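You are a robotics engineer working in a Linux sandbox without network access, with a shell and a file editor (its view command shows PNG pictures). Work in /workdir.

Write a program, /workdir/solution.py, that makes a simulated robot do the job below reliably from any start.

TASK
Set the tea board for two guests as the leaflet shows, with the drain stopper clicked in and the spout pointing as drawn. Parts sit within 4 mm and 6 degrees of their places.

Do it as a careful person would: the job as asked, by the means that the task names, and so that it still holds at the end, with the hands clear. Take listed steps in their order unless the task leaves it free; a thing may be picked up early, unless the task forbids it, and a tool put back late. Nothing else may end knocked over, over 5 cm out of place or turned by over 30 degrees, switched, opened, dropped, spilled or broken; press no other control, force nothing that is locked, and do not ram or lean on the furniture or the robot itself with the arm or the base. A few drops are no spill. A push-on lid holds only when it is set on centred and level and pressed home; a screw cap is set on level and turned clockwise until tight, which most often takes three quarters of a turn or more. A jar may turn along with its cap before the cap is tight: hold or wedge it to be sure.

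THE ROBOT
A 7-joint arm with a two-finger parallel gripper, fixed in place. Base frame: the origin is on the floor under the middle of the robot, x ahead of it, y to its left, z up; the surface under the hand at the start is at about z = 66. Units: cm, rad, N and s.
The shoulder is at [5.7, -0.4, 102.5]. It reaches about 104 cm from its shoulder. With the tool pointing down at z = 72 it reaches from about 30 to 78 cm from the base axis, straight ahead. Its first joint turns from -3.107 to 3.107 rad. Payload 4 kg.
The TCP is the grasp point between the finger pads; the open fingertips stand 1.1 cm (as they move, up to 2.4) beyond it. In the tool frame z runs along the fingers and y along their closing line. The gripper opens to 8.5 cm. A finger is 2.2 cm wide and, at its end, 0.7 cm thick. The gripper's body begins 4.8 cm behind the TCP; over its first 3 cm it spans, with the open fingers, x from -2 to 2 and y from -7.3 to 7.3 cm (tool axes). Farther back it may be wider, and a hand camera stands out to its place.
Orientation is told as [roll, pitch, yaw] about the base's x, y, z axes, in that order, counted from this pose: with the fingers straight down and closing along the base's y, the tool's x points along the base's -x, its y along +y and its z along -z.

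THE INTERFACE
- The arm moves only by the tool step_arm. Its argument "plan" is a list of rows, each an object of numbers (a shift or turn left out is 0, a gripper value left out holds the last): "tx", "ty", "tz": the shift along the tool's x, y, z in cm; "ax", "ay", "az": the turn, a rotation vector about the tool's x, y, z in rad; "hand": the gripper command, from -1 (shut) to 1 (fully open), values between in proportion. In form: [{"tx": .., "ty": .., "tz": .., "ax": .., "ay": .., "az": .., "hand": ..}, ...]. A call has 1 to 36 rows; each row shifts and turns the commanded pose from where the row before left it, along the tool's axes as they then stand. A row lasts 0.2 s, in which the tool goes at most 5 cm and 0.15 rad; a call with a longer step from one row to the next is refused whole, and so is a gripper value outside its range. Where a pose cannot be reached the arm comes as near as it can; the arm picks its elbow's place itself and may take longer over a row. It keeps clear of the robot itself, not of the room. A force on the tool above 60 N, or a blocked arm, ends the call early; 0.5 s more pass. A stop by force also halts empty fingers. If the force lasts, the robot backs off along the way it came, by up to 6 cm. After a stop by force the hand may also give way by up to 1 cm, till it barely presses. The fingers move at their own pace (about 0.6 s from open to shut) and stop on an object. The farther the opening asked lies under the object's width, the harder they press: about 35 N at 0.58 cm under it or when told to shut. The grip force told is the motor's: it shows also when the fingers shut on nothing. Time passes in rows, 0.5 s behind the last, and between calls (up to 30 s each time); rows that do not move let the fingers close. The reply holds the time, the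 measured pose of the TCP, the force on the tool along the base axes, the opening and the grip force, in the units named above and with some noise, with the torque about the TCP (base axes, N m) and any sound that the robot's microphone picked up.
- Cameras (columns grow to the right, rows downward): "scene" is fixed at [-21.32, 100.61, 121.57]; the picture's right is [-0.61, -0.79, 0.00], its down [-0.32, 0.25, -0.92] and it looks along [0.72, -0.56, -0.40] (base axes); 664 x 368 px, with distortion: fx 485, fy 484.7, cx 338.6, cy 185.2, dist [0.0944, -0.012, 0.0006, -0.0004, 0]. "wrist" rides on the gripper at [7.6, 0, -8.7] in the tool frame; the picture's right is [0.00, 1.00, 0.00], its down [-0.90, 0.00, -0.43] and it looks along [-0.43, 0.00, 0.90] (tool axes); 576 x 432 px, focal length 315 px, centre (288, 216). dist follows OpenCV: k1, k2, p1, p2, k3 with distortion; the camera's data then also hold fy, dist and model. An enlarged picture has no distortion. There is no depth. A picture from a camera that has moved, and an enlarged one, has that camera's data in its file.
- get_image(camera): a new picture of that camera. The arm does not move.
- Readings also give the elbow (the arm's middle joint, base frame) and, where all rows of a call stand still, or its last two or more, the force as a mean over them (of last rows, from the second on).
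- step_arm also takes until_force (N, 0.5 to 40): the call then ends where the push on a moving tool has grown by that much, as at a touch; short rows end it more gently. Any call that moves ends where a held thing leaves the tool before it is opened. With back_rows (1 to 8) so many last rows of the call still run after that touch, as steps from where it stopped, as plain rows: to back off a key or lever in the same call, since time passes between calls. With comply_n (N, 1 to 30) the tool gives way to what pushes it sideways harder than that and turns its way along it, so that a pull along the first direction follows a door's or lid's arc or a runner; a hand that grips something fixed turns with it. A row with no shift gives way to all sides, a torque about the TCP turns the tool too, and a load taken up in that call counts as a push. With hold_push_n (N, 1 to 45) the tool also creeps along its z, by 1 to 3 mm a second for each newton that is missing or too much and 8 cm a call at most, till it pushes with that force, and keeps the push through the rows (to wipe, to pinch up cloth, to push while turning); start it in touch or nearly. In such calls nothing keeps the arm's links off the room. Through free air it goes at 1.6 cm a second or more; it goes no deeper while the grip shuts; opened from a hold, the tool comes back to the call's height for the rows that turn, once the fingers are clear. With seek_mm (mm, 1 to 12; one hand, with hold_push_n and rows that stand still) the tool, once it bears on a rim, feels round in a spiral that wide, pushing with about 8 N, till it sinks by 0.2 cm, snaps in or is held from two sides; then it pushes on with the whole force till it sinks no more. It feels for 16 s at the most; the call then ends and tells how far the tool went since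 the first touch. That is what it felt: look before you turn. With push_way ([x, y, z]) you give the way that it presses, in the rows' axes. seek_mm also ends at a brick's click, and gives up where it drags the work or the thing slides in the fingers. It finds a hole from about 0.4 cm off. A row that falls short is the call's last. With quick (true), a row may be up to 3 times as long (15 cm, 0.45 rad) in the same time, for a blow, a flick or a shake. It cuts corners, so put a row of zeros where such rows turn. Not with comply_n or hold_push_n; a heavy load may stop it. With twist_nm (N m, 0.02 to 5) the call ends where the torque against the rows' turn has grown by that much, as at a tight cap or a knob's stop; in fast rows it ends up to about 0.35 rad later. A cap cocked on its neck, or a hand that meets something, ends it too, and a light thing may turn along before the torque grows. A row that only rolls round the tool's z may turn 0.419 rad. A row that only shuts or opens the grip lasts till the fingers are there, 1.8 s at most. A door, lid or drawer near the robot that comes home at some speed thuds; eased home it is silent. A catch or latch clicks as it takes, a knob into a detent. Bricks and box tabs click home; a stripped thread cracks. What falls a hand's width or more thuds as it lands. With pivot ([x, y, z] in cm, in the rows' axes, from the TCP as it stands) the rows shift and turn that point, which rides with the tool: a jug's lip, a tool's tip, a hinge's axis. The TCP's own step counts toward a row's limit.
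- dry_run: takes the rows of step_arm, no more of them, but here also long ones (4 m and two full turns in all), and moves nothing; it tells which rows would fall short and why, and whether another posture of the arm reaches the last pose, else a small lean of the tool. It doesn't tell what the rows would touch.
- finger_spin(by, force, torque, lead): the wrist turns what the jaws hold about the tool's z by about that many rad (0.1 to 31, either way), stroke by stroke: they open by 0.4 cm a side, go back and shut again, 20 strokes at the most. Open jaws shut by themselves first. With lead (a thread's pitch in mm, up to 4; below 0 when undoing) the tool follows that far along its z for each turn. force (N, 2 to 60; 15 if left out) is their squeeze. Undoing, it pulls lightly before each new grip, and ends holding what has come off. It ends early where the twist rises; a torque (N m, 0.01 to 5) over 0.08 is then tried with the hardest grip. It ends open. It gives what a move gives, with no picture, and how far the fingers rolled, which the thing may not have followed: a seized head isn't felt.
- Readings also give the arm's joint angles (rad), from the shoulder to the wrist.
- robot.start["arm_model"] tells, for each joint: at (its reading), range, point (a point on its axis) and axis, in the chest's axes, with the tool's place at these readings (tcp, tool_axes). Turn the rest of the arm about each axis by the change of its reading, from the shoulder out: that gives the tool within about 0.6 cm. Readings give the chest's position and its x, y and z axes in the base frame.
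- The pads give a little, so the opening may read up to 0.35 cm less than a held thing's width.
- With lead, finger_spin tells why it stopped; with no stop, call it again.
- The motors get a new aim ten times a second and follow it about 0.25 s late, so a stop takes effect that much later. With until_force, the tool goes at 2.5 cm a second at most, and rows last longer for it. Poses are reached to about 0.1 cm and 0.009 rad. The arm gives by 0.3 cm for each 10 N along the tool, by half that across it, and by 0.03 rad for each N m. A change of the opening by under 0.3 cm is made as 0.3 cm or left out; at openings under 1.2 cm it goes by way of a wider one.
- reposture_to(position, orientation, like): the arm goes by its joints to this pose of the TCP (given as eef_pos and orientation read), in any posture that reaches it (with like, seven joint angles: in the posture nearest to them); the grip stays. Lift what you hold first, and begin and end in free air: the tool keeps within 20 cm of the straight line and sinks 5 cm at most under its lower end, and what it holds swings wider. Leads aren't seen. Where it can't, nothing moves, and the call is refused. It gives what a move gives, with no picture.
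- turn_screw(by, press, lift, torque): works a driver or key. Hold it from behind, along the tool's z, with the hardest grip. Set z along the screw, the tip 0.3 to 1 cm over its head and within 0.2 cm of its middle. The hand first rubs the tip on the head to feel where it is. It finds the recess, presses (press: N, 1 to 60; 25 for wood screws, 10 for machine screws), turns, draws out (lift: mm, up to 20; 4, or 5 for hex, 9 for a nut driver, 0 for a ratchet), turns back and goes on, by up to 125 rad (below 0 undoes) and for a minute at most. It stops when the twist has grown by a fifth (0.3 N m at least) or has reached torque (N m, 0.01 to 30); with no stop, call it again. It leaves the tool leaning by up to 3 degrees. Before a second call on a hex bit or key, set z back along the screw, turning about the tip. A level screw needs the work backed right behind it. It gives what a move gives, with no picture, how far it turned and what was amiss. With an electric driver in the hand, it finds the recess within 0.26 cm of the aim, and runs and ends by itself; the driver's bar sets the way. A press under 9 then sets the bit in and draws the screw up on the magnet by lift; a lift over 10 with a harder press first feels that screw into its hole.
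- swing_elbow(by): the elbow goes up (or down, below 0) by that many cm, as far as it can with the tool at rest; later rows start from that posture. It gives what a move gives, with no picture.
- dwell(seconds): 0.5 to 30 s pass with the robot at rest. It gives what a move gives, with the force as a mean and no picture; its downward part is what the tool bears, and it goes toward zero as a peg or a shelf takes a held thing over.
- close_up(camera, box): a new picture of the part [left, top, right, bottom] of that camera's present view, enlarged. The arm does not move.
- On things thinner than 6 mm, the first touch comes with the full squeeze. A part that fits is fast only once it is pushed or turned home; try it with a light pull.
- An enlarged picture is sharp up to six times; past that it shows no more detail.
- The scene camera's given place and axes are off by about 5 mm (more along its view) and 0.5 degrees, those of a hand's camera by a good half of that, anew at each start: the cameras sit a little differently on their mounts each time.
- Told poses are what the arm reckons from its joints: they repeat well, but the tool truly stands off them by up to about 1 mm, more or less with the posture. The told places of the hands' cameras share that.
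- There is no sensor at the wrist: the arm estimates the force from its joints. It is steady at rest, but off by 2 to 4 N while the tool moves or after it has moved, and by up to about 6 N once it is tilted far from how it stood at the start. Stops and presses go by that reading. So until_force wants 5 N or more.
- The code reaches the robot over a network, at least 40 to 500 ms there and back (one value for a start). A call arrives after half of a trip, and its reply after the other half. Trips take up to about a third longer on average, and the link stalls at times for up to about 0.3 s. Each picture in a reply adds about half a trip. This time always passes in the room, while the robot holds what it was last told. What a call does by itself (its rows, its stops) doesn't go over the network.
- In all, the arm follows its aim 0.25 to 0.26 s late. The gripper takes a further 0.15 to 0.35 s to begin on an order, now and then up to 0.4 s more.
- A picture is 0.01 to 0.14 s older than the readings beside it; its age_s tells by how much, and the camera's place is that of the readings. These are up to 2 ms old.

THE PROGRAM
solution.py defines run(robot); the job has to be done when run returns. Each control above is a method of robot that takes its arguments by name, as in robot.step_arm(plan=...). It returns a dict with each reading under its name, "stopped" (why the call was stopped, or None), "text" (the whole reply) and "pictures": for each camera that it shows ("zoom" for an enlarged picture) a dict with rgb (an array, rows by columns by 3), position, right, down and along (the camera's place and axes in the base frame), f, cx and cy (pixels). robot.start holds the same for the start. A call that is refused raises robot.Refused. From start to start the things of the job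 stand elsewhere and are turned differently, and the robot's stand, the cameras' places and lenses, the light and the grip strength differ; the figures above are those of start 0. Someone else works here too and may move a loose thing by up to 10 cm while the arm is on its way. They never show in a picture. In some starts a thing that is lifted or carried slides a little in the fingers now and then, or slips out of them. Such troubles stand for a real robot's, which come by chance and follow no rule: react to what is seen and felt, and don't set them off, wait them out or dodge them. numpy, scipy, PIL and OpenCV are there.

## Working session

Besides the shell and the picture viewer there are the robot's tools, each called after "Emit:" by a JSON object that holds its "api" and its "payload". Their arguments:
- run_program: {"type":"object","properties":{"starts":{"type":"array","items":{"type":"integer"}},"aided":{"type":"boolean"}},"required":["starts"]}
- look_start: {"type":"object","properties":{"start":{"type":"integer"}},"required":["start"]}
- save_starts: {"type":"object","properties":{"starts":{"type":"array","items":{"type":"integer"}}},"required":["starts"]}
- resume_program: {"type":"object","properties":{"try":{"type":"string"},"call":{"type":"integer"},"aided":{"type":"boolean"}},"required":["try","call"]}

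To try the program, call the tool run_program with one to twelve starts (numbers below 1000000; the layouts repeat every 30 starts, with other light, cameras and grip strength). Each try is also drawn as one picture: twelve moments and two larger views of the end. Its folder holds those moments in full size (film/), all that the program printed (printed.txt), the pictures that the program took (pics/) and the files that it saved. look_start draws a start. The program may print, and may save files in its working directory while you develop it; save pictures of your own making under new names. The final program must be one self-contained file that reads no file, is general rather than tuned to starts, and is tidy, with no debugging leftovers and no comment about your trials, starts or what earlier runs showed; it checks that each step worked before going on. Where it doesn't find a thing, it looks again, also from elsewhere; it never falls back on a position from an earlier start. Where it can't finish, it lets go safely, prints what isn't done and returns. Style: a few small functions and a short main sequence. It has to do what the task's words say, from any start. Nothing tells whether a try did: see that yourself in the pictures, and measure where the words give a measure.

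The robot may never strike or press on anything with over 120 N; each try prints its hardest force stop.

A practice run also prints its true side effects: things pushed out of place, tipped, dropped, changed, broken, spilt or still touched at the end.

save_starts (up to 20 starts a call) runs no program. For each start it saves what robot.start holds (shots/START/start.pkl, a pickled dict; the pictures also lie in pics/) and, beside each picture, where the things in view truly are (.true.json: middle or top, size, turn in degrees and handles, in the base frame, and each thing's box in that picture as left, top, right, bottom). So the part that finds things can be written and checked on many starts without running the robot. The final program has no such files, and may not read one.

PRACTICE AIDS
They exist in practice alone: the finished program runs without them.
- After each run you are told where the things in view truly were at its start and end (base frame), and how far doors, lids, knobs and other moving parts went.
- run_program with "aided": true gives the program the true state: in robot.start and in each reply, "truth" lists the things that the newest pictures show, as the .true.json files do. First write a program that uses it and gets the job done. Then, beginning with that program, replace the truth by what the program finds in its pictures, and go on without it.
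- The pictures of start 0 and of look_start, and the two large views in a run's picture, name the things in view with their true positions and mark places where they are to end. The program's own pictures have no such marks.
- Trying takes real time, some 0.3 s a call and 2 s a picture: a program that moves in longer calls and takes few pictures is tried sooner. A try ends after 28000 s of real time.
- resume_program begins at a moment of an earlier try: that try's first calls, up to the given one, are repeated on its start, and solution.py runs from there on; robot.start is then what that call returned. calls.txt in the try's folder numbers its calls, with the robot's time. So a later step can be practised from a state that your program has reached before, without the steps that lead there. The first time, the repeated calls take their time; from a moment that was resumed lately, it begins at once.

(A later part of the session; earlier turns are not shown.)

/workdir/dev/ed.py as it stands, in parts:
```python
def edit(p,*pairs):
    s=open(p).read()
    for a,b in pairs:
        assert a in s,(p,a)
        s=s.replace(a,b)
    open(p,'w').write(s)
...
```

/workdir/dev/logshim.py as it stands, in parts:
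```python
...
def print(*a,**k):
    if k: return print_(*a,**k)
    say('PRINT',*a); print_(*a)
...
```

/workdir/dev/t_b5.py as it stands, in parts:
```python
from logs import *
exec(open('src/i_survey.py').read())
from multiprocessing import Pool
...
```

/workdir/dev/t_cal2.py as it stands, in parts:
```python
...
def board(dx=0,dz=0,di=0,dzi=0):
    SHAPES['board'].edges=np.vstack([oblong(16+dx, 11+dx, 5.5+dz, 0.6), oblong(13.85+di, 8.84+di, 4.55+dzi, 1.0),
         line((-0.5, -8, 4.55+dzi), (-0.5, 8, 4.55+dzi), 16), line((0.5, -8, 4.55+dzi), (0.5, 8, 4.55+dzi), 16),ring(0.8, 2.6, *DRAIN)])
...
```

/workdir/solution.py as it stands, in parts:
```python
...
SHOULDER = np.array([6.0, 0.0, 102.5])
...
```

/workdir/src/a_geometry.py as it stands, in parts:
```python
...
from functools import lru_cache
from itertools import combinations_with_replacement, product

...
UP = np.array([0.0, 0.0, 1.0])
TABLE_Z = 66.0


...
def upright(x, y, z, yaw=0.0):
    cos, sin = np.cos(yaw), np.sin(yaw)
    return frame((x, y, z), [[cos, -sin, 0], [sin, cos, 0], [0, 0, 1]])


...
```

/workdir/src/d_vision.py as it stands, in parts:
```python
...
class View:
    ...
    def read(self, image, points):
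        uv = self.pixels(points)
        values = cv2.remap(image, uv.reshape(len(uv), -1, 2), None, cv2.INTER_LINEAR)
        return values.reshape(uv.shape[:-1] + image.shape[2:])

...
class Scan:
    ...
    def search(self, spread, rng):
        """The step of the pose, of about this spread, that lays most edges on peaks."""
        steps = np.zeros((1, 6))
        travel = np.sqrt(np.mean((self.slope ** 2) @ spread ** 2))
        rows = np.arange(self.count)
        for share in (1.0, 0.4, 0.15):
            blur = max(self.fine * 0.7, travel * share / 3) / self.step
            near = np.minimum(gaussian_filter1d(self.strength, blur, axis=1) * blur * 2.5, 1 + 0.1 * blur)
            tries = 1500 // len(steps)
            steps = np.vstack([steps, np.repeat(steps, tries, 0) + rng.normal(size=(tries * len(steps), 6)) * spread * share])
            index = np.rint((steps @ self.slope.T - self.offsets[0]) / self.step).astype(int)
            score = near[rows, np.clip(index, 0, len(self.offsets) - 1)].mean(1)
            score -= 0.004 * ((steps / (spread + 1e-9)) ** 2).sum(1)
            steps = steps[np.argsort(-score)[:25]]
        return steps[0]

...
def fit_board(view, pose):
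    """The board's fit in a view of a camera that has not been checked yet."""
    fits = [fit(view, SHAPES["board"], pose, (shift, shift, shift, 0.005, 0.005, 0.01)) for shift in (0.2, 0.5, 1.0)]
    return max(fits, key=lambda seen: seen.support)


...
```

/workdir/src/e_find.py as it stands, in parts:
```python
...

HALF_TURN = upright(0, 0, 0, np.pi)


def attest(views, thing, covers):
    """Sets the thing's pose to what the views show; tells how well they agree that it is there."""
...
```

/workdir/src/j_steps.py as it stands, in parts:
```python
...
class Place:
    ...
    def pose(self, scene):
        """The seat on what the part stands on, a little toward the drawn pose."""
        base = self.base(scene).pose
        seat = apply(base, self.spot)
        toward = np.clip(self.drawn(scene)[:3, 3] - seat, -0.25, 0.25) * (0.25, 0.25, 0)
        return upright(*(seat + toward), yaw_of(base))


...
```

```bash
cd /workdir && grep -n -B3 -A5 -E "PRINT the (lid is not|wide cup does not)" runs/030_start70/dev.txt | cut -c1-220; cat src/[a-z]_*.py | awk 'length>120{print FNR": "length": "$0}'; cat src/[a-z]_*.py > /tmp/all.py; python - <<'EOF'
import ast,re
s=open('/tmp/all.py').read(); t=ast.parse(s)
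names=[n.name for n in ast.walk(t) if isinstance(n,(ast.FunctionDef,ast.ClassDef))]+[a.asname or a.name for n in t.body if isinstance(n,(ast.Import,ast.ImportFrom)) for a in n.names]+[x.id for n in t.body if isinstance(n,ast.Assign) for tt in n.targets for x in ast.walk(tt) if isinstance(x,ast.Name)]
for n in names:
    if len(re.findall(r'\b'+n+r'\b',s))<2: print('unused',n)
EOF
```

```text
68- 272 #147     approach lid ok ['0.91/1.0', '0.91/1.0'] moved [ 0.11 -0.01 -0.  ] err [-0.09 -0.01 -0.  ] yaw 0.0 true tilt 0
69- 272 #147 pick lid [38.51 10.49 66.  ] grip 0.0 tilt -0.15 cost 2.2 gap 1.8 lean 0 -> 0
70- 275 #150     pick_up lid MISSED ['0.03/1.0', '0.21/0.9', '0.21/0.9'] moved [0. 0. 0.] err [-0.99  2.09 -0.  ] yaw -0.0 true tilt 0
71: 275 #150 PRINT the lid is not where it was
72- 277 #151 SEARCH lid [38.51 10.49 66.  ]
73- 285 #158     sighted lid [(0.9, 41.2, 4.6, 66.0, 0, 'L0')]
74- 285 #158 FOUND [41.19  4.56 66.  ] lean 0 err [-0.01 -0.04  0.  ] yaw 0.0 true tilt 0
75- 288 #160     approach lid ok ['0.87/1.0', '0.87/1.0'] moved [-0.03  0.01 -0.  ] err [-0.04 -0.03 -0.  ] yaw 0.0 true tilt 0
76- 288 #160 pick lid [41.16  4.57 66.  ] grip 0.0 tilt -0.15 cost 2.2 gap 1.8 lean 0 -> 0
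--
117- 427 #251     sits_right board ok ['0.95/0.3', '0.95/0.3'] moved [-0.01 -0.01  0.  ] err [-0.01 -0.03 -0.01] yaw 0.1 true tilt 0
118- 427 #251     sits_right wide cup ok ['0.91/1.0', '0.91/1.0'] moved [ 0.    0.06 -0.  ] err [-0.02  0.01  0.02] yaw 0.0 true tilt 0
119- 427 #251     sits wide cup False 0.50
120: 427 #251 PRINT the wide cup does not sit right
121- 430 #254     approach wide cup ok ['0.88/1.0', '0.88/1.0'] moved [-0.01 -0.01 -0.  ] err [-0.03  0.01  0.01] yaw 0.0 true tilt 0
122- 430 #255     sits_right board ok ['0.96/0.3', '0.96/0.3'] moved [-0.02 -0.01 -0.  ] err [-0.03 -0.04 -0.01] yaw 0.0 true tilt 0
123- 430 #255     sits_right wide cup ok ['0.89/1.0', '0.89/1.0'] moved [ 0.01  0.01 -0.  ] err [-0.03  0.01  0.01] yaw 0.0 true tilt 0
124- 430 #255     sits wide cup False 0.52
125- 430 #255 pick wide cup [44.97 41.71 72.41] grip 0.0 tilt 0.00 cost 0.5 gap 1.8 lean 0 -> 0
456: 126:             steps = np.vstack([steps, np.repeat(steps, tries, 0) + rng.normal(size=(tries * len(steps), 6)) * spread * share])
624: 123:     """The things with their scores, best first; a lean counts a little, as an upturned part looks like one that stands."""
1084: 121:         scene.board.pose = max((pose, pose @ HALF_TURN), key=lambda one: sum(fit_board(v, one).score for v in views[:3]))
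1282: 121:     signs = np.sign([(target[:3, 3] - scene.board.pose[:3, 3]) @ axes[:, 0], (SHOULDER - target[:3, 3]) @ axes[:, 1], 0])
unused run
unused __post_init__
unused combinations_with_replacement
```

```bash
cd /workdir && python - <<'EOF'
import sys,glob; sys.path.insert(0,'dev')
from ed import *
edit('src/a_geometry.py',("from itertools import combinations_with_replacement, product","from itertools import product"),
("TABLE_Z = 66.0\n","HALF_TURN = np.diag([-1.0, -1.0, 1.0, 1.0])\nTABLE_Z = 66.0\n"))
edit('src/e_find.py',("HALF_TURN = upright(0, 0, 0, np.pi)\n\n\n",""),
('"""The things with their scores, best first; a lean counts a little, as an upturned part looks like one that stands."""',
 '"""The things with their scores, best first; a lean counts a little, as an upturned part also seems to stand."""'))
edit('src/d_vision.py',("""            tries = 1500 // len(steps)
            steps = np.vstack([steps, np.repeat(steps, tries, 0) + rng.normal(size=(tries * len(steps), 6)) * spread * share])
""","""            copies = np.repeat(steps, 1500 // len(steps), 0)
            steps = np.vstack([steps, copies + rng.normal(size=copies.shape) * spread * share])
"""))
edit('src/i_survey.py',("""        scene.board.pose = max((pose, pose @ HALF_TURN), key=lambda one: sum(fit_board(v, one).score for v in views[:3]))
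""","""        scene.board.pose = max((pose, pose @ HALF_TURN),
                               key=lambda way: sum(fit_board(view, way).score for view in views[:3]))
"""))
edit('src/j_steps.py',("""    signs = np.sign([(target[:3, 3] - scene.board.pose[:3, 3]) @ axes[:, 0], (SHOULDER - target[:3, 3]) @ axes[:, 1], 0])
""","""    outward, toward_robot = target[:3, 3] - scene.board.pose[:3, 3], SHOULDER - target[:3, 3]
    signs = np.sign([outward @ axes[:, 0], toward_robot @ axes[:, 1], 0])
"""))
fs=sorted(glob.glob('src/[a-z]_*.py'))
for f in fs:
    s=open(f).read().strip('\n')+'\n'+('\n\n' if f!=fs[-1] else ''); open(f,'w').write(s)
EOF
dev/build.sh && awk 'length>120{print FNR": "length": "$0}' solution.py; wc -l solution.py; python -m pycodestyle --max-line-length=120 solution.py 2>&1 | head; dev/build.sh dev/logshim.py; cp -r src /tmp/src_031
```

```text
1510 solution.py
python3.13: No module named pycodestyle
```

Emit:
{"api": "run_program", "payload": {"starts": [42,45,49,66,69,71,74,76,77,78], "aided": true}}

```text
start 42: the program ran to its end; ended at 537 s after 298 calls; force stops 0; side effects: none; picture: runs/031_start42/film.png
truly, at the start (base frame, cm): draining tea board middle [65.5, 32.0, 68.7], turned -90.0 degrees; bamboo grate middle [61.7, 65.0, 67.4], turned -110.0 degrees; twin coaster middle [70.5, 7.1, 66.6], turned -83.0 degrees; tall aroma cup middle [47.3, 46.7, 68.6], turned -51.0 degrees; wide tasting cup middle [49.4, 29.6, 67.5], turned -23.0 degrees; bamboo grate middle [86.4, -13.4, 67.4], turned -69.0 degrees; twin coaster middle [86.5, 12.4, 66.6], turned -129.0 degrees; tall aroma cup middle [48.3, 40.5, 68.6], turned -89.0 degrees; wide tasting cup middle [46.9, 20.6, 67.5], turned -84.0 degrees; clay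 teapot middle [62.1, 8.2, 68.5], turned -90.0 degrees; clay teapot lid middle [52.7, 8.4, 67.4], turned -97.0 degrees; sharing pitcher middle [70.1, -3.3, 69.3], turned -88.0 degrees; leaf sieve middle [61.4, -2.3, 67.3], turned -92.0 degrees; clay tortoise middle [62.2, -11.2, 67.3], turned 91.0 degrees; drain stopper middle [51.2, 14.3, 66.9], turned -82.0 degrees
truly, at the end (base frame, cm): draining tea board middle [65.5, 32.0, 68.7], turned -90.0 degrees; bamboo grate middle [65.4, 24.6, 71.9], turned -90.0 degrees; twin coaster middle [59.9, 39.3, 72.1], turned 90.0 degrees; tall aroma cup middle [59.9, 42.0, 75.0], turned -31.0 degrees; wide tasting cup middle [60.0, 22.0, 73.9], turned -12.0 degrees; bamboo grate middle [65.4, 39.4, 71.9], turned -90.0 degrees; twin coaster middle [60.0, 24.7, 72.1], turned 91.0 degrees; tall aroma cup middle [60.0, 27.5, 75.0], turned -58.0 degrees; wide tasting cup middle [60.0, 36.6, 73.9], turned -83.0 degrees; clay teapot middle [70.8, 39.6, 74.0], turned -90.0 degrees; clay teapot lid middle [70.8, 39.6, 77.2], turned -128.0 degrees; sharing pitcher middle [71.1, 28.1, 74.8], turned -67.0 degrees; leaf sieve middle [71.2, 28.1, 77.8], turned -53.0 degrees; clay tortoise middle [70.5, 20.8, 72.7], turned -90.0 degrees; drain stopper middle [68.5, 24.5, 69.1], turned -122.0 degrees; leaflet middle [90.8, 41.9, 79.3], turned -86.0 degrees
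worst 14 sieve 0.22 stopper 0.05 coaster 1.00 stopper 0.00

start 45: the program ran to its end; ended at 687 s after 446 calls; force stops 0; side effects: none; picture: runs/031_start45/film.png
truly, at the start (base frame, cm): draining tea board middle [50.5, 27.0, 68.7], turned -90.0 degrees; bamboo grate middle [56.1, 65.2, 67.4], turned -173.0 degrees; twin coaster middle [55.5, 2.5, 66.6], turned -90.0 degrees; tall aroma cup middle [36.9, 56.0, 68.6], turned 173.0 degrees; wide tasting cup middle [34.4, 24.6, 67.5], turned -98.0 degrees; bamboo grate middle [72.0, -15.5, 67.4], turned 91.0 degrees; twin coaster middle [67.4, 3.3, 66.6], turned 10.0 degrees; tall aroma cup middle [31.8, 36.5, 68.6], turned -64.0 degrees; wide tasting cup middle [32.5, 15.4, 67.5], turned -20.0 degrees; clay teapot middle [47.0, 3.3, 68.5], turned -84.0 degrees; clay teapot lid middle [39.1, 3.1, 67.4], turned -91.0 degrees; sharing pitcher middle [55.5, -8.1, 69.3], turned -95.0 degrees; leaf sieve middle [47.1, -9.1, 67.3], turned -77.0 degrees; clay tortoise middle [54.0, -17.3, 67.3], turned -100.0 degrees; drain stopper middle [34.0, 6.3, 66.9], turned 0.0 degrees
truly, at the end (base frame, cm): draining tea board middle [50.5, 27.0, 68.7], turned -90.0 degrees; bamboo grate middle [50.4, 19.6, 71.9], turned 90.0 degrees; twin coaster middle [44.9, 19.9, 72.1], turned -90.0 degrees; tall aroma cup middle [45.0, 37.1, 75.0], turned -177.0 degrees; wide tasting cup middle [45.0, 17.2, 73.9], turned -120.0 degrees; bamboo grate middle [50.4, 34.4, 71.9], turned 90.0 degrees; twin coaster middle [45.1, 34.4, 72.1], turned 90.0 degrees; tall aroma cup middle [45.0, 22.7, 75.0], turned -2.0 degrees; wide tasting cup middle [45.1, 31.7, 73.9], turned -9.0 degrees; clay teapot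 middle [55.7, 34.6, 74.0], turned -91.0 degrees; clay teapot lid middle [55.8, 34.5, 77.2], turned -62.0 degrees; sharing pitcher middle [56.1, 23.0, 74.8], turned -55.0 degrees; leaf sieve middle [56.2, 23.0, 77.8], turned -28.0 degrees; clay tortoise middle [55.6, 16.1, 72.7], turned -90.0 degrees; drain stopper middle [53.5, 19.5, 69.1], turned 7.0 degrees; leaflet middle [77.9, 35.7, 79.3], turned -85.0 degrees
the tortoise has left its place
the wide cup has left its place
worst 14 coaster 0.22 stopper 0.05 teapot 1.00 stopper 0.00
worst 14 tortoise 0.47 stopper 0.05 teapot 1.00 stopper 0.00

start 49: the program ran to its end; ended at 579 s after 296 calls; force stops 0; side effects: none; picture: runs/031_start49/film.png
truly, at the start (base frame, cm): draining tea board middle [56.9, 37.8, 68.7], turned 87.0 degrees; bamboo grate middle [50.6, 70.9, 67.4], turned -125.0 degrees; twin coaster middle [57.3, 13.1, 66.6], turned -86.0 degrees; tall aroma cup middle [36.7, 52.1, 68.6], turned 10.0 degrees; wide tasting cup middle [31.4, 32.3, 67.5], turned -174.0 degrees; bamboo grate middle [72.9, -7.7, 67.4], turned -86.0 degrees; twin coaster middle [69.5, 7.4, 66.6], turned 148.0 degrees; tall aroma cup middle [31.2, 40.0, 68.6], turned -119.0 degrees; wide tasting cup middle [37.6, 20.6, 67.5], turned 163.0 degrees; clay teapot middle [47.9, 12.1, 68.5], turned -93.0 degrees; clay teapot lid middle [40.2, 7.8, 67.4], turned -108.0 degrees; sharing pitcher middle [52.5, 0.3, 69.3], turned -86.0 degrees; leaf sieve middle [44.9, -1.3, 67.3], turned -88.0 degrees; clay tortoise middle [51.3, -9.0, 67.3], turned 101.0 degrees; drain stopper middle [38.1, 14.1, 66.9], turned -21.0 degrees
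truly, at the end (base frame, cm): draining tea board middle [56.9, 37.8, 68.7], turned 87.0 degrees; bamboo grate middle [57.3, 45.2, 71.9], turned -93.0 degrees; twin coaster middle [63.0, 44.8, 72.1], turned -93.0 degrees; tall aroma cup middle [62.0, 27.5, 75.0], turned 17.0 degrees; wide tasting cup middle [62.2, 32.9, 73.9], turned 163.0 degrees; bamboo grate middle [56.4, 30.5, 71.9], turned -93.0 degrees; twin coaster middle [62.1, 30.2, 72.1], turned -93.0 degrees; tall aroma cup middle [62.9, 42.1, 75.0], turned -142.0 degrees; wide tasting cup middle [63.3, 47.5, 73.9], turned -85.0 degrees; clay teapot middle [51.4, 30.5, 74.0], turned 86.0 degrees; clay teapot lid middle [51.4, 30.6, 77.2], turned -82.0 degrees; sharing pitcher middle [51.6, 42.1, 74.8], turned -39.0 degrees; leaf sieve middle [51.7, 42.0, 77.8], turned -51.0 degrees; clay tortoise middle [52.8, 49.4, 72.7], turned 86.0 degrees; leaflet middle [86.7, 37.0, 79.3], turned -89.0 degrees
worst 14 wide cup 0.28 stopper 0.05 teapot 1.00 stopper 0.00

start 66: the program ran to its end; ended at 508 s after 293 calls; force stops 0; side effects: none; picture: runs/031_start66/film.png
truly, at the start (base frame, cm): draining tea board middle [60.5, 42.0, 68.7], turned -90.0 degrees; bamboo grate middle [59.7, 76.5, 67.4], turned 119.0 degrees; twin coaster middle [63.7, 16.6, 66.6], turned -92.0 degrees; tall aroma cup middle [43.6, 58.2, 68.6], turned -148.0 degrees; wide tasting cup middle [41.7, 39.3, 67.5], turned 137.0 degrees; bamboo grate middle [80.6, 1.4, 67.5], turned 1.0 degrees; twin coaster middle [81.4, 20.5, 66.6], turned 163.0 degrees; tall aroma cup middle [44.2, 46.8, 68.6], turned -116.0 degrees; wide tasting cup middle [42.4, 29.1, 67.5], turned -71.0 degrees; clay teapot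 middle [54.6, 18.0, 68.5], turned -87.0 degrees; clay teapot lid middle [47.1, 21.2, 67.4], turned -79.0 degrees; sharing pitcher middle [67.8, -4.1, 69.3], turned -169.0 degrees; leaf sieve middle [61.5, 5.0, 67.3], turned 57.0 degrees; clay tortoise middle [59.4, -4.2, 67.3], turned -37.0 degrees; drain stopper middle [47.8, 6.3, 66.9], turned -62.0 degrees
truly, at the end (base frame, cm): draining tea board middle [60.5, 42.0, 68.7], turned -90.0 degrees; bamboo grate middle [60.5, 34.6, 71.9], turned 90.0 degrees; twin coaster middle [55.0, 49.3, 72.1], turned -90.0 degrees; tall aroma cup middle [54.9, 37.5, 75.0], turned -139.0 degrees; wide tasting cup middle [55.0, 32.1, 73.9], turned 117.0 degrees; bamboo grate middle [60.4, 49.4, 71.9], turned 90.0 degrees; twin coaster middle [55.0, 34.8, 72.1], turned -90.0 degrees; tall aroma cup middle [55.1, 52.1, 75.0], turned -106.0 degrees; wide tasting cup middle [55.1, 46.6, 73.9], turned -70.0 degrees; clay teapot middle [65.7, 49.6, 74.0], turned -90.0 degrees; clay teapot lid middle [65.8, 49.5, 77.2], turned -120.0 degrees; sharing pitcher middle [66.1, 38.0, 74.8], turned -138.0 degrees; leaf sieve middle [66.0, 38.0, 77.8], turned 77.0 degrees; clay tortoise middle [65.5, 30.7, 72.7], turned -90.0 degrees; drain stopper middle [63.5, 34.5, 69.1], turned -44.0 degrees; leaflet middle [88.9, 51.7, 79.3], turned -86.0 degrees
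worst 14 tall cup 0.22 stopper 0.05 stopper 0.00 stopper 0.00

start 69: the program ran to its end; ended at 639 s after 295 calls; force stops 0; side effects: none; picture: runs/031_start69/film.png
truly, at the start (base frame, cm): draining tea board middle [60.3, 39.9, 68.7], turned 90.0 degrees; bamboo grate middle [59.1, 67.5, 67.4], turned 88.0 degrees; twin coaster middle [61.7, 14.3, 66.6], turned -89.0 degrees; tall aroma cup middle [37.6, 49.9, 68.6], turned 133.0 degrees; wide tasting cup middle [36.0, 32.4, 67.5], turned 3.0 degrees; bamboo grate middle [75.6, -8.1, 67.4], turned 1.0 degrees; twin coaster middle [69.0, 12.5, 66.6], turned -90.0 degrees; tall aroma cup middle [45.7, 46.1, 68.6], turned -102.0 degrees; wide tasting cup middle [40.6, 24.0, 67.5], turned 175.0 degrees; clay teapot middle [51.5, 11.4, 68.5], turned -103.0 degrees; clay teapot lid middle [39.9, 16.5, 67.4], turned -105.0 degrees; sharing pitcher middle [51.6, -7.5, 69.3], turned -53.0 degrees; leaf sieve middle [50.4, 0.8, 67.3], turned -90.0 degrees; clay tortoise middle [61.4, -6.4, 67.3], turned -7.0 degrees; drain stopper middle [75.4, 20.7, 66.9], turned -22.0 degrees
truly, at the end (base frame, cm): draining tea board middle [60.3, 39.9, 68.7], turned 90.0 degrees; bamboo grate middle [60.1, 47.3, 71.9], turned 90.0 degrees; twin coaster middle [65.9, 32.7, 72.1], turned -90.0 degrees; tall aroma cup middle [66.0, 30.1, 75.0], turned 143.0 degrees; wide tasting cup middle [65.9, 35.4, 73.9], turned 3.0 degrees; bamboo grate middle [60.3, 32.6, 71.9], turned 90.0 degrees; twin coaster middle [65.9, 47.3, 72.1], turned -90.0 degrees; tall aroma cup middle [66.0, 44.6, 75.0], turned -41.0 degrees; wide tasting cup middle [65.8, 49.9, 73.9], turned -114.0 degrees; clay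 teapot middle [55.2, 32.2, 74.0], turned 90.0 degrees; clay teapot lid middle [55.3, 32.4, 77.2], turned -105.0 degrees; sharing pitcher middle [54.7, 43.9, 74.8], turned -3.0 degrees; leaf sieve middle [54.8, 43.8, 77.8], turned -110.0 degrees; clay tortoise middle [55.3, 51.2, 72.7], turned 91.0 degrees; leaflet middle [90.9, 41.6, 79.3], turned -88.0 degrees
worst 14 tall cup 0.22 stopper 0.05 tortoise 1.00 stopper 0.00

start 71: the program ran to its end; ended at 671 s after 319 calls; force stops 0; side effects: none; picture: runs/031_start71/film.png
truly, at the start (base frame, cm): draining tea board middle [55.5, 32.0, 68.7], turned -90.0 degrees; bamboo grate middle [56.2, 63.0, 67.4], turned -110.0 degrees; twin coaster middle [62.1, 3.6, 66.6], turned -75.0 degrees; tall aroma cup middle [38.3, 46.4, 68.6], turned 55.0 degrees; wide tasting cup middle [39.8, 30.0, 67.5], turned -68.0 degrees; bamboo grate middle [74.4, -14.2, 67.4], turned -70.0 degrees; twin coaster middle [77.1, 6.7, 66.6], turned -125.0 degrees; tall aroma cup middle [39.4, 39.7, 68.6], turned 97.0 degrees; wide tasting cup middle [38.3, 20.1, 67.5], turned -99.0 degrees; clay teapot middle [51.3, 6.7, 68.5], turned -81.0 degrees; clay teapot lid middle [40.7, 11.7, 67.4], turned -86.0 degrees; sharing pitcher middle [71.8, 17.0, 69.3], turned 0.0 degrees; leaf sieve middle [52.1, -4.0, 67.3], turned -91.0 degrees; clay tortoise middle [57.8, -13.5, 67.3], turned -77.0 degrees; drain stopper middle [43.9, -2.7, 66.9], turned 101.0 degrees
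truly, at the end (base frame, cm): draining tea board middle [55.5, 32.0, 68.7], turned -90.0 degrees; bamboo grate middle [55.4, 24.6, 71.9], turned -90.0 degrees; twin coaster middle [50.1, 39.3, 72.1], turned 90.0 degrees; tall aroma cup middle [50.0, 27.5, 75.0], turned 66.0 degrees; wide tasting cup middle [50.1, 36.6, 73.9], turned -44.0 degrees; bamboo grate middle [55.4, 39.4, 71.9], turned -90.0 degrees; twin coaster middle [50.0, 24.8, 72.1], turned -90.0 degrees; tall aroma cup middle [50.1, 42.1, 75.0], turned 117.0 degrees; wide tasting cup middle [50.1, 22.1, 73.9], turned -99.0 degrees; clay teapot middle [60.7, 39.5, 74.0], turned -92.0 degrees; clay teapot lid middle [60.7, 39.5, 77.2], turned 12.0 degrees; sharing pitcher middle [61.2, 28.1, 74.8], turned 19.0 degrees; leaf sieve middle [61.2, 28.0, 77.8], turned -46.0 degrees; clay tortoise middle [60.5, 20.6, 72.7], turned -90.0 degrees; drain stopper middle [58.5, 24.5, 69.1], turned 132.0 degrees; leaflet middle [81.7, 44.8, 79.3], turned -93.0 degrees
the grate slipped out of the fingers
worst 14 pitcher 0.22 stopper 0.05 teapot 2.00 stopper 0.00

start 74: the program ran to its end; ended at 623 s after 327 calls; force stops 0; side effects: none; picture: runs/031_start74/film.png
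truly, at the start (base frame, cm): draining tea board middle [60.5, 42.0, 68.7], turned -90.0 degrees; bamboo grate middle [52.5, 74.0, 67.4], turned -25.0 degrees; twin coaster middle [65.5, 16.7, 66.6], turned -91.0 degrees; tall aroma cup middle [41.0, 54.2, 68.6], turned 87.0 degrees; wide tasting cup middle [41.9, 35.7, 67.5], turned -59.0 degrees; bamboo grate middle [80.8, 4.7, 67.6], turned -99.0 degrees; twin coaster middle [79.8, 21.7, 66.6], turned 133.0 degrees; tall aroma cup middle [44.0, 44.7, 68.6], turned -95.0 degrees; wide tasting cup middle [44.0, 25.2, 67.5], turned -89.0 degrees; clay teapot middle [56.4, 16.6, 68.5], turned -97.0 degrees; clay teapot lid middle [48.6, 14.9, 67.4], turned -99.0 degrees; sharing pitcher middle [64.1, 5.2, 69.3], turned -103.0 degrees; leaf sieve middle [55.9, 5.4, 67.3], turned -85.0 degrees; clay tortoise middle [62.5, -3.0, 67.3], turned 9.0 degrees; drain stopper middle [42.7, 19.2, 66.9], turned -128.0 degrees
truly, at the end (base frame, cm): draining tea board middle [60.5, 42.0, 68.7], turned -90.0 degrees; bamboo grate middle [60.4, 34.6, 71.9], turned -90.0 degrees; twin coaster middle [54.9, 49.3, 72.1], turned -90.0 degrees; tall aroma cup middle [54.8, 37.5, 75.0], turned 97.0 degrees; wide tasting cup middle [54.8, 32.2, 73.9], turned -70.0 degrees; bamboo grate middle [60.4, 49.4, 71.9], turned -90.0 degrees; twin coaster middle [54.8, 34.8, 72.1], turned -90.0 degrees; tall aroma cup middle [55.0, 52.1, 75.0], turned -74.0 degrees; wide tasting cup middle [54.9, 46.7, 73.9], turned -78.0 degrees; clay teapot middle [65.7, 49.6, 74.0], turned -90.0 degrees; clay teapot lid middle [65.7, 49.6, 77.2], turned -19.0 degrees; sharing pitcher middle [66.1, 38.1, 74.8], turned -73.0 degrees; leaf sieve middle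 [66.1, 38.1, 77.8], turned -74.0 degrees; clay tortoise middle [65.5, 30.7, 72.7], turned -90.0 degrees; drain stopper middle [63.5, 34.5, 69.1], turned -138.0 degrees; leaflet middle [87.1, 51.1, 79.3], turned -90.0 degrees
the coaster does not sit right
worst 14 wide cup 0.22 stopper 0.05 wide cup 0.00 stopper 0.00

start 76: the program ran to its end; ended at 643 s after 311 calls; force stops 0; side effects: none; picture: runs/031_start76/film.png
truly, at the start (base frame, cm): draining tea board middle [55.5, 37.0, 68.7], turned -90.0 degrees; bamboo grate middle [48.1, 66.1, 67.4], turned 68.0 degrees; twin coaster middle [61.7, 13.3, 66.6], turned -87.0 degrees; tall aroma cup middle [38.4, 46.1, 68.6], turned -175.0 degrees; wide tasting cup middle [39.4, 38.6, 67.5], turned -104.0 degrees; bamboo grate middle [76.8, -7.8, 67.4], turned -168.0 degrees; twin coaster middle [69.0, 12.5, 66.6], turned -90.0 degrees; tall aroma cup middle [36.9, 19.8, 68.6], turned 70.0 degrees; wide tasting cup middle [36.8, 28.4, 67.5], turned -88.0 degrees; clay teapot middle [51.8, 12.8, 68.5], turned -98.0 degrees; clay teapot lid middle [62.5, -5.4, 67.4], turned -54.0 degrees; sharing pitcher middle [76.6, 12.7, 69.3], turned -172.0 degrees; leaf sieve middle [47.5, 1.3, 67.3], turned -63.0 degrees; clay tortoise middle [49.5, -7.6, 67.3], turned 61.0 degrees; drain stopper middle [44.2, 12.4, 66.9], turned -73.0 degrees
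truly, at the end (base frame, cm): draining tea board middle [55.5, 37.0, 68.7], turned -90.0 degrees; bamboo grate middle [55.4, 29.6, 71.9], turned 90.0 degrees; twin coaster middle [49.9, 29.7, 72.1], turned -90.0 degrees; tall aroma cup middle [49.8, 47.1, 75.0], turned -154.0 degrees; wide tasting cup middle [50.0, 27.0, 73.9], turned -114.0 degrees; bamboo grate middle [55.4, 44.4, 71.9], turned -90.0 degrees; twin coaster middle [49.8, 44.4, 72.1], turned -90.0 degrees; tall aroma cup middle [49.9, 32.4, 75.0], turned 109.0 degrees; wide tasting cup middle [49.9, 41.7, 73.9], turned -88.0 degrees; clay teapot middle [60.8, 44.5, 74.0], turned -91.0 degrees; clay teapot lid middle [60.8, 44.5, 77.2], turned -4.0 degrees; sharing pitcher middle [61.0, 33.0, 74.8], turned -152.0 degrees; leaf sieve middle [61.0, 32.9, 77.8], turned -4.0 degrees; clay tortoise middle [60.4, 25.5, 72.7], turned -90.0 degrees; drain stopper middle [58.5, 29.5, 69.1], turned -64.0 degrees; leaflet middle [85.5, 48.7, 79.3], turned -85.0 degrees
the tortoise did not come between the fingers
worst 14 tortoise 0.21 stopper 0.05 teapot 1.00 stopper 0.00

start 77: the program ran to its end; ended at 603 s after 340 calls; force stops 0; side effects: none; picture: runs/031_start77/film.png
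truly, at the start (base frame, cm): draining tea board middle [65.5, 27.0, 68.7], turned -90.0 degrees; bamboo grate middle [62.1, 60.8, 67.4], turned 97.0 degrees; twin coaster middle [70.4, 2.8, 66.6], turned -94.0 degrees; tall aroma cup middle [50.8, 48.4, 68.6], turned -93.0 degrees; wide tasting cup middle [50.1, 23.5, 67.5], turned -177.0 degrees; bamboo grate middle [83.3, -14.9, 67.4], turned -88.0 degrees; twin coaster middle [79.0, 2.5, 66.6], turned -90.0 degrees; tall aroma cup middle [50.8, 31.5, 68.6], turned -106.0 degrees; wide tasting cup middle [47.3, 14.2, 67.5], turned -86.0 degrees; clay teapot middle [62.1, 3.4, 68.5], turned -85.0 degrees; clay teapot lid middle [53.7, -5.4, 67.4], turned -133.0 degrees; sharing pitcher middle [67.1, -9.6, 69.3], turned -118.0 degrees; leaf sieve middle [57.9, -14.9, 67.3], turned -47.0 degrees; clay tortoise middle [86.8, 3.3, 67.3], turned 131.0 degrees; drain stopper middle [54.7, 2.1, 66.9], turned -114.0 degrees
truly, at the end (base frame, cm): draining tea board middle [65.5, 27.0, 68.7], turned -90.0 degrees; bamboo grate middle [65.4, 19.6, 71.9], turned 90.0 degrees; twin coaster middle [59.9, 34.3, 72.1], turned 90.0 degrees; tall aroma cup middle [59.8, 37.0, 75.0], turned -73.0 degrees; wide tasting cup middle [60.0, 17.0, 73.9], turned -166.0 degrees; bamboo grate middle [65.4, 34.4, 71.9], turned -90.0 degrees; twin coaster middle [60.0, 19.7, 72.1], turned -90.0 degrees; tall aroma cup middle [59.9, 22.3, 75.0], turned -37.0 degrees; wide tasting cup middle [59.9, 31.5, 73.9], turned -77.0 degrees; clay teapot middle [70.7, 34.6, 74.0], turned -90.0 degrees; clay teapot lid middle [70.8, 34.6, 77.2], turned -107.0 degrees; sharing pitcher middle [71.0, 23.0, 74.8], turned -87.0 degrees; leaf sieve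 middle [71.1, 23.0, 77.8], turned -7.0 degrees; clay tortoise middle [70.4, 15.7, 72.7], turned -90.0 degrees; drain stopper middle [68.5, 19.5, 69.1], turned -94.0 degrees; leaflet middle [90.3, 32.2, 79.3], turned -85.0 degrees
the tortoise does not sit right
the lid is not where it was
worst 14 lid 0.14 stopper 0.05 tall cup 0.00 stopper 0.00

start 78: the program ran to its end; ended at 524 s after 320 calls; force stops 0; side effects: none; picture: runs/031_start78/film.png
truly, at the start (base frame, cm): draining tea board middle [60.5, 42.0, 68.7], turned -90.0 degrees; bamboo grate middle [54.7, 71.4, 67.4], turned -71.0 degrees; twin coaster middle [66.5, 17.4, 66.6], turned -90.0 degrees; tall aroma cup middle [45.4, 56.4, 68.6], turned 16.0 degrees; wide tasting cup middle [42.8, 40.3, 67.5], turned -83.0 degrees; bamboo grate middle [79.9, -4.1, 67.4], turned -100.0 degrees; twin coaster middle [78.1, 14.0, 66.6], turned 11.0 degrees; tall aroma cup middle [41.4, 49.7, 68.6], turned 162.0 degrees; wide tasting cup middle [43.0, 27.9, 67.5], turned -144.0 degrees; clay teapot middle [57.9, 16.7, 68.5], turned -89.0 degrees; clay teapot lid middle [47.0, 19.1, 67.4], turned -85.0 degrees; sharing pitcher middle [63.1, 3.0, 69.3], turned 140.0 degrees; leaf sieve middle [53.7, 5.6, 67.3], turned -78.0 degrees; clay tortoise middle [54.4, -3.1, 67.3], turned -167.0 degrees; drain stopper middle [78.8, 22.0, 66.9], turned 141.0 degrees
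truly, at the end (base frame, cm): draining tea board middle [60.5, 42.0, 68.7], turned -90.0 degrees; bamboo grate middle [60.4, 34.6, 71.9], turned -90.0 degrees; twin coaster middle [55.0, 34.7, 72.1], turned -91.0 degrees; tall aroma cup middle [55.1, 37.5, 75.0], turned 3.0 degrees; wide tasting cup middle [54.9, 46.6, 73.9], turned -93.0 degrees; bamboo grate middle [60.5, 49.4, 71.9], turned -90.0 degrees; twin coaster middle [54.8, 49.3, 72.1], turned 90.0 degrees; tall aroma cup middle [54.9, 52.1, 75.0], turned 170.0 degrees; wide tasting cup middle [55.0, 32.0, 73.9], turned -154.0 degrees; clay teapot middle [65.6, 49.5, 74.0], turned -90.0 degrees; clay teapot lid middle [65.7, 49.5, 77.2], turned -14.0 degrees; sharing pitcher middle [66.0, 38.0, 74.8], turned 170.0 degrees; leaf sieve middle [66.0, 38.0, 77.8], turned -18.0 degrees; clay tortoise middle [65.4, 30.7, 72.7], turned -90.0 degrees; drain stopper middle [63.5, 34.5, 69.1], turned 150.0 degrees; leaflet middle [92.5, 55.1, 79.3], turned -82.0 degrees
the tall cup is not where it was
worst 14 tall cup 0.22 stopper 0.05 coaster 1.00 stopper 0.00
```

```bash
cd /workdir && grep -n -E "FINAL|TRUE|PRINT|tortoise|sighted.*tort" runs/031_start45/dev.txt | cut -c1-420; grep -E "FINAL" runs/031_*/dev.txt runs/030_*/dev.txt| cut -c1-200
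```

```text
6:  47 #30     sighted tortoise [(0.82, 54.6, -17.5, 66.0, -100, 'L0'), (0.53, 54.6, -17.5, 66.0, 79, 'L0'), (0.29, 30.9, 36.4, 66.0, -74, 'L0')]
50: 223 #110     approach tortoise ok ['0.85/1.0', '0.85/1.0', '0.77/1.0'] moved [-0.04 -0.01  0.  ] err [-0.03 -0.    0.  ] yaw -0.0 true tilt 0
51: 223 #110 pick tortoise [ 54.61 -17.42  66.  ] grip 0.0 tilt -0.45 cost 3.6 gap 1.8 lean 0 -> 0
52: 226 #113     pick_up tortoise ok ['0.80/1.0', '0.80/1.0', '0.70/1.0'] moved [0.02 0.02 0.01] err [-0.    0.02  0.01] yaw -0.0 true tilt 0
53: 237 #118     held tortoise ok ['0.70/0.8', '0.71/0.8', '0.72/0.8'] moved [-0.    0.04  0.03] lean 0.6 err [0.01 0.06 0.09] yaw 0.3 true tilt 0 w 3.45
57: 247 #126     sits_right tortoise ok ['0.79/1.0', '0.80/1.0', '0.70/1.0'] moved [-0.06 -0.01  0.  ] err [0.02 0.03 0.02] yaw -0.4 true tilt 0
58: 247 #126     sits tortoise True 0.21
140: 499 #300 PRINT the tortoise has left its place
141: 509 #312 PRINT the wide cup has left its place
142: 515 #318 FINAL ['tortoise', 'coaster', 'wide cup'] boar 0.44 teap 0.81 tort 0.77 tort 0.81 lid 0.85 siev 0.76 siev 0.84 wide 0.89 wide 0.85 wide 0.90 tall 0.88 tall 0.86 tall 0.87 | err stop 0.32 grat 0.26 grat 0.37 teap 0.33 tort 0.39 pitc 0.25 lid 0.30 siev 0.30 coas 0.25 coas 0.32 wide 0.29 wide 0.38 tall 0.24 tall 0.33
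143: 515 #318 TRUE stopper 0.00/0.05/0/0 grate 0.14/0.05/0/0 grate 0.14/0.05/0/0 teapot 0.02/0.00/1/0 tortoise 0.11/0.00/0/0 pitcher 0.10/0.00/0/0 lid 0.10/0.00/0/0 sieve 0.20/0.00/0/0 coaster 0.22/0.00/0/0 coaster 0.00/0.00/0/0 wide cup 0.22/0.02/0/0 wide cup 0.10/0.02/0/0 tall cup 0.14/0.02/0/0 tall cup 0.00/0.02/0/0
144: 518 #320     approach tortoise ok ['0.74/1.0', '0.75/1.0', '0.58/1.0'] moved [-0.    0.05 -0.  ] err [-0.08  0.07  0.03] yaw -0.3 true tilt 0
146: 518 #321     sits_right tortoise ok ['0.75/1.0', '0.75/1.0', '0.59/1.0'] moved [ 0.01  0.   -0.  ] err [-0.06  0.07  0.03] yaw -0.2 true tilt 0
147: 518 #321     sits tortoise False 0.86
148: 518 #321 pick tortoise [55.99 15.67 71.53] grip 5.0 tilt 0.00 cost 9.7 gap 1.8 lean 0 -> 0
149: 521 #324     pick_up tortoise ok ['0.74/1.0', '0.75/1.0', '0.64/1.0'] moved [-0.05 -0.04  0.  ] err [-0.12  0.03  0.03] yaw -0.2 true tilt 0
150: 527 #329     held tortoise ok ['0.78/0.9', '0.79/0.9', '0.76/0.9'] moved [-0.13 -0.08  0.03] lean 0.1 err [-0.07  0.05  0.1 ] yaw -0.1 true tilt 1 w 5.84
154: 537 #337     sits_right tortoise ok ['0.84/1.0', '0.84/1.0', '0.69/1.0'] moved [0.04 0.02 0.  ] err [-0.01 -0.01  0.03] yaw 0.4 true tilt 0
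155: 537 #337     sits tortoise True 0.36
202: 687 #446 FINAL [] boar 0.44 teap 0.78 tort 0.80 lid 0.85 siev 0.78 wide 0.88 wide 0.84 tall 0.87 tall 0.87 | err stop 0.34 grat 0.28 grat 0.39 teap 0.35 tort 0.13 pitc 0.27 lid 0.32 siev 0.35 coas 0.27 coas 0.08 wide 0.30 wide 0.19 tall 0.26 tall 0.08
203: 687 #446 TRUE stopper 0.00/0.05/0/0 grate 0.14/0.05/0/0 grate 0.14/0.05/0/0 teapot 0.02/0.00/1/0 tortoise 0.47/0.00/0/0 pitcher 0.10/0.00/0/0 lid 0.10/0.00/0/0 sieve 0.20/0.00/0/0 coaster 0.22/0.00/0/0 coaster 0.20/0.00/0/0 wide cup 0.22/0.02/0/0 wide cup 0.22/0.02/0/0 tall cup 0.14/0.02/0/0 tall cup 0.32/0.02/0/0
runs/031_start42/dev.txt: 536 #298 FINAL [] boar 0.43 teap 0.72 tort 0.75 lid 0.74 siev 0.65 wide 0.87 wide 0.82 tall 0.86 tall 0.72 | err stop 0.04 grat 0.13 grat 0.10 teap 0.07 tort 0.13 pitc 0.08 l
runs/031_start45/dev.txt: 515 #318 FINAL ['tortoise', 'coaster', 'wide cup'] boar 0.44 teap 0.81 tort 0.77 tort 0.81 lid 0.85 siev 0.76 siev 0.84 wide 0.89 wide 0.85 wide 0.90 tall 0.88 tall 0.86 tall
runs/031_start45/dev.txt: 687 #446 FINAL [] boar 0.44 teap 0.78 tort 0.80 lid 0.85 siev 0.78 wide 0.88 wide 0.84 tall 0.87 tall 0.87 | err stop 0.34 grat 0.28 grat 0.39 teap 0.35 tort 0.13 pitc 0.27 l
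runs/031_start49/dev.txt: 578 #296 FINAL [] boar 0.43 teap 0.73 tort 0.74 lid 0.85 siev 0.77 wide 0.91 wide 0.83 tall 0.89 tall 0.90 | err stop 0.07 grat 0.10 grat 0.13 teap 0.07 tort 0.04 pitc 0.12 l
runs/031_start66/dev.txt: 507 #293 FINAL [] boar 0.45 teap 0.76 tort 0.81 lid 0.86 siev 0.69 wide 0.90 wide 0.87 tall 0.88 tall 0.78 | err stop 0.06 grat 0.17 grat 0.04 teap 0.03 tort 0.06 pitc 0.11 l
runs/031_start69/dev.txt: 638 #295 FINAL [] boar 0.38 teap 0.67 tort 0.69 lid 0.73 siev 0.81 wide 0.85 wide 0.76 tall 0.91 tall 0.86 | err stop 0.08 grat 0.09 grat 0.10 teap 0.10 tort 0.05 pitc 0.07 l
runs/031_start71/dev.txt: 670 #319 FINAL [] boar 0.42 teap 0.79 tort 0.78 lid 0.84 siev 0.85 wide 0.88 wide 0.84 tall 0.89 tall 0.86 | err stop 0.05 grat 0.06 grat 0.13 teap 0.15 tort 0.09 pitc 0.14 l
runs/031_start74/dev.txt: 622 #327 FINAL [] boar 0.44 teap 0.72 tort 0.78 lid 0.75 siev 0.84 wide 0.85 wide 0.82 tall 0.86 tall 0.74 | err stop 0.01 grat 0.11 grat 0.12 teap 0.03 tort 0.10 pitc 0.09 l
runs/031_start76/dev.txt: 642 #311 FINAL [] boar 0.48 teap 0.73 tort 0.77 lid 0.87 siev 0.75 wide 0.88 wide 0.80 tall 0.91 tall 0.84 | err stop 0.05 grat 0.06 grat 0.12 teap 0.13 tort 0.17 pitc 0.07 l
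runs/031_start77/dev.txt: 602 #340 FINAL [] boar 0.45 teap 0.76 tort 0.81 lid 0.90 siev 0.80 wide 0.91 wide 0.86 tall 0.90 tall 0.83 | err stop 0.05 grat 0.09 grat 0.12 teap 0.05 tort 0.05 pitc 0.01 l
runs/031_start78/dev.txt: 523 #320 FINAL [] boar 0.41 teap 0.73 tort 0.75 lid 0.87 siev 0.91 wide 0.87 wide 0.85 tall 0.85 tall 0.76 | err stop 0.05 grat 0.07 grat 0.09 teap 0.11 tort 0.04 pitc 0.05 l
runs/030_start70/dev.txt: 557 #361 FINAL ['teapot', 'pitcher', 'lid', 'sieve', 'coaster', 'wide cup', 'tall cup'] boar 0.47 teap 0.80 teap 0.79 tort 0.79 lid 0.87 lid 0.88 siev 0.84 siev 0.82 wide 0.9
runs/030_start70/dev.txt: 913 #600 FINAL [] boar 0.50 teap 0.77 tort 0.77 lid 0.89 siev 0.79 wide 0.91 wide 0.86 tall 0.83 tall 0.84 | err stop 0.15 grat 0.23 grat 0.19 teap 0.07 tort 0.06 pitc 0.09 l
runs/030_start73/dev.txt: 607 #324 FINAL ['teapot', 'pitcher', 'lid', 'sieve', 'coaster', 'wide cup', 'tall cup'] boar 0.45 teap 0.77 teap 0.77 tort 0.78 lid 0.89 lid 0.89 siev 0.79 siev 0.84 wide 0.9
runs/030_start73/dev.txt:1001 #555 FINAL [] boar 0.47 teap 0.75 tort 0.81 lid 0.90 siev 0.81 wide 0.92 wide 0.86 tall 0.88 tall 0.83 | err stop 0.01 grat 0.08 grat 0.13 teap 0.08 tort 0.11 pitc 0.16 l
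```

```bash
cd /workdir && grep -n -B8 -A9 -E "PRINT" runs/031_start76/dev.txt | cut -c1-220 | head -30; grep -n -B9 -A9 -E "PRINT the tort" runs/031_start77/dev.txt | cut -c1-220;  grep -n -B9 -A3 -E "PRINT" runs/031_start74/dev.txt | cut -c1-220
```

```text
45- 243 #100     line_up board ok ['0.91/0.2', '0.91/0.2'] moved [0. 0. 0.] err [-0.1  -0.09 -0.05] yaw 0.1 true tilt 0
46- 250 #103     touch True [ 0.09  0.02 -0.01] [ 0.54  1.16 -0.32  0.92  0.29  0.95  0.24]
47- 256 #108     sits_right board ok ['0.97/0.4', '0.97/0.4'] moved [-0.04 -0.02  0.  ] err [-0.14 -0.12 -0.04] yaw 0.0 true tilt 0
48- 256 #108     sits_right teapot ok ['0.85/0.9', '0.85/0.9', '0.70/1.0'] moved [ 0.05 -0.03  0.  ] err [-0.1  -0.05 -0.04] yaw -0.6 true tilt 0
49- 256 #108     sits teapot True 0.36
50- 262 #110     approach tortoise ok ['0.69/1.0', '0.69/1.0', '0.61/1.0'] moved [-0.03 -0.01  0.  ] err [-0.01 -0.04  0.  ] yaw -0.7 true tilt 0
51- 262 #110 pick tortoise [48.92 -7.33 66.  ] grip 0.0 tilt -0.15 cost 3.5 gap 1.8 lean 0 -> 0
52- 266 #113     pick_up tortoise ok ['0.74/1.0', '0.74/1.0', '0.68/1.0'] moved [-0.    0.01  0.  ] err [-0.02 -0.03  0.  ] yaw -1.1 true tilt 0
53: 272 #116 PRINT the tortoise did not come between the fingers
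54- 274 #117 SEARCH tortoise [48.92 -7.32 66.  ]
55- 284 #124     sighted tortoise [(0.77, 57.0, -12.8, 66.0, 53, 'L0'), (0.52, 57.0, -12.8, 66.0, -128, 'L0'), (0.13, 39.0, -1.5, 66.0, 143, 'L0')]
56- 284 #124 FOUND [ 57.03 -12.76  66.  ] lean 0 err [-0.06 -0.05  0.  ] yaw 0.2 true tilt 0
57- 289 #126     approach tortoise ok ['0.75/1.0', '0.75/1.0', '0.64/1.0'] moved [0.03 0.01 0.  ] err [-0.03 -0.04  0.  ] yaw -0.0 true tilt 0
58- 289 #126 pick tortoise [ 57.05 -12.75  66.  ] grip 0.0 tilt -0.15 cost 3.5 gap 1.8 lean 0 -> 0
59- 293 #129     pick_up tortoise ok ['0.75/1.0', '0.76/1.0', '0.68/1.0'] moved [ 0.   -0.01  0.  ] err [-0.03 -0.05  0.  ] yaw -0.2 true tilt 0
60- 314 #135     held tortoise ok ['0.71/0.8', '0.72/0.8', '0.72/0.8'] moved [-0.05 -0.03 -0.05] lean 0.2 err [-0.05 -0.01  0.02] yaw -0.2 true tilt 0 w 3.38
61- 314 #135     line_up board ok ['0.97/0.1', '0.97/0.1'] moved [0. 0. 0.] err [-0.14 -0.12 -0.04] yaw 0.0 true tilt 0
62- 321 #138     touch True [-0.02 -0.09  0.01] [ 0.13  1.06 -0.67  1.39  0.89  0.87  2.06]
50- 232 #110     approach tortoise ok ['0.83/1.0', '0.84/1.0', '0.70/1.0'] moved [ 0.02 -0.01  0.  ] err [-0.03 -0.06 -0.  ] yaw 1.0 true tilt 0
51- 232 #110 pick tortoise [86.28  2.82 66.  ] grip 0.0 tilt 0.45 cost 3.0 gap 1.8 lean 0 -> 0
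52- 236 #113     pick_up tortoise ok ['0.79/1.0', '0.78/1.0', '0.65/1.0'] moved [-0.02 -0.02  0.  ] err [-0.05 -0.08  0.  ] yaw 0.2 true tilt 0
53- 248 #118     held tortoise ok ['0.75/0.8', '0.77/0.9', '0.78/0.9'] moved [-0.02 -0.19 -0.05] lean 0.2 err [-0.08 -0.05  0.04] yaw 0.1 true tilt 0 w 3.44
54- 248 #118     line_up board ok ['0.95/0.2', '0.96/0.2'] moved [0. 0. 0.] err [-0.07 -0.16 -0.05] yaw 0.0 true tilt 0
55- 254 #121     touch True [ 0.04  0.   -0.1 ] [ 0.73  1.15  0.64  1.18 -0.19  0.79 -1.22]
56- 259 #126     sits_right board ok ['0.96/0.2', '0.96/0.2'] moved [0. 0. 0.] err [-0.07 -0.16 -0.05] yaw 0.0 true tilt 0
57- 259 #126     sits_right tortoise ok ['0.85/1.0', '0.85/1.0', '0.78/1.0'] moved [ 0.06 -0.02 -0.  ] err [-0.15 -0.07 -0.05] yaw 0.1 true tilt 0
58- 259 #126     sits tortoise False 21.62
59: 259 #126 PRINT the tortoise does not sit right
60- 268 #129     approach tortoise ok ['0.85/1.0', '0.85/1.0', '0.76/1.0'] moved [ 0.11 -0.03  0.  ] err [-0.04 -0.1  -0.05] yaw 0.3 true tilt 0
61- 268 #130     sits_right board ok ['0.98/0.2', '0.98/0.2'] moved [0. 0. 0.] err [-0.07 -0.16 -0.05] yaw 0.0 true tilt 0
62- 268 #130     sits_right tortoise ok ['0.81/1.0', '0.81/1.0', '0.73/1.0'] moved [ 0. -0.  0.] err [-0.03 -0.1  -0.05] yaw 0.3 true tilt 0
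63- 268 #130     sits tortoise False 21.65
64- 268 #130 pick tortoise [71.15 15.5  71.45] grip 0.0 tilt 0.00 cost 4.3 gap 1.8 lean 0 -> 0
65- 271 #133     pick_up tortoise ok ['0.85/1.0', '0.85/1.0', '0.74/1.0'] moved [0.01 0.01 0.  ] err [-0.03 -0.09 -0.04] yaw 0.4 true tilt 0
66- 284 #138     held tortoise ok ['0.85/0.8', '0.85/0.8', '0.85/0.8'] moved [ 0.06 -0.13 -0.03] lean 0.5 err [-0.1  -0.14 -0.06] yaw 0.5 true tilt 0 w 3.44
67- 284 #138     line_up board ok ['0.94/0.2', '0.95/0.2'] moved [0. 0. 0.] err [-0.07 -0.16 -0.05] yaw 0.0 true tilt 0
68- 290 #141     touch True [ 0.06  0.01 -0.01] [ 0.29  1.17  0.16  0.86 -0.16  1.13 -0.16]
86- 380 #182     approach coaster ok ['0.86/1.0', '0.86/1.0'] moved [0.07 0.05 0.  ] err [ 0.02 -0.14  0.02] yaw 0.2 true tilt 0
87- 380 #182 pick coaster [65.52 16.56 66.02] grip 0.0 tilt 0.00 cost 5.7 gap 1.8 lean 0 -> 0
88- 383 #185     pick_up coaster ok ['0.91/1.0', '0.91/1.0'] moved [-0.   -0.    0.01] err [ 0.01 -0.14  0.02] yaw 0.0 true tilt 0
89- 396 #190     held coaster ok ['0.89/0.9', '0.89/0.9', '0.83/0.9'] moved [ 0.05 -0.09 -0.05] lean 0.5 err [ 0.1  -0.19 -0.01] yaw -0.2 true tilt 0 w 5.4
90- 396 #190     line_up board ok ['0.92/0.2', '0.92/0.2'] moved [0. 0. 0.] err [-0.01 -0.13 -0.01] yaw -0.1 true tilt 0
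91- 402 #193     touch True [ 0.01  0.12 -0.01] [ 0.68  1.29 -0.41  0.65  0.41  1.25  0.63]
92- 408 #198     sits_right board ok ['0.96/0.4', '0.96/0.4'] moved [ 0.05 -0.04 -0.01] err [ 0.04 -0.17 -0.02] yaw -0.1 true tilt 0
93- 408 #198     sits_right coaster ok ['0.85/1.0', '0.85/1.0'] moved [-0.1   0.08  0.01] err [ 0.07 -0.15 -0.02] yaw -0.3 true tilt 0
94- 408 #198     sits coaster False 0.55
95: 408 #198 PRINT the coaster does not sit right
96- 412 #201     approach coaster ok ['0.83/1.0', '0.83/1.0'] moved [-0.01 -0.01  0.  ] err [ 0.06 -0.17 -0.02] yaw 0.1 true tilt 0
97- 412 #202     sits_right board ok ['0.95/0.3', '0.95/0.3'] moved [-0.01 -0.   -0.  ] err [ 0.03 -0.17 -0.02] yaw -0.0 true tilt 0
98- 412 #202     sits_right coaster ok ['0.83/1.0', '0.83/1.0'] moved [ 0.01 -0.   -0.  ] err [ 0.04 -0.17 -0.02] yaw -0.1 true tilt 0
```

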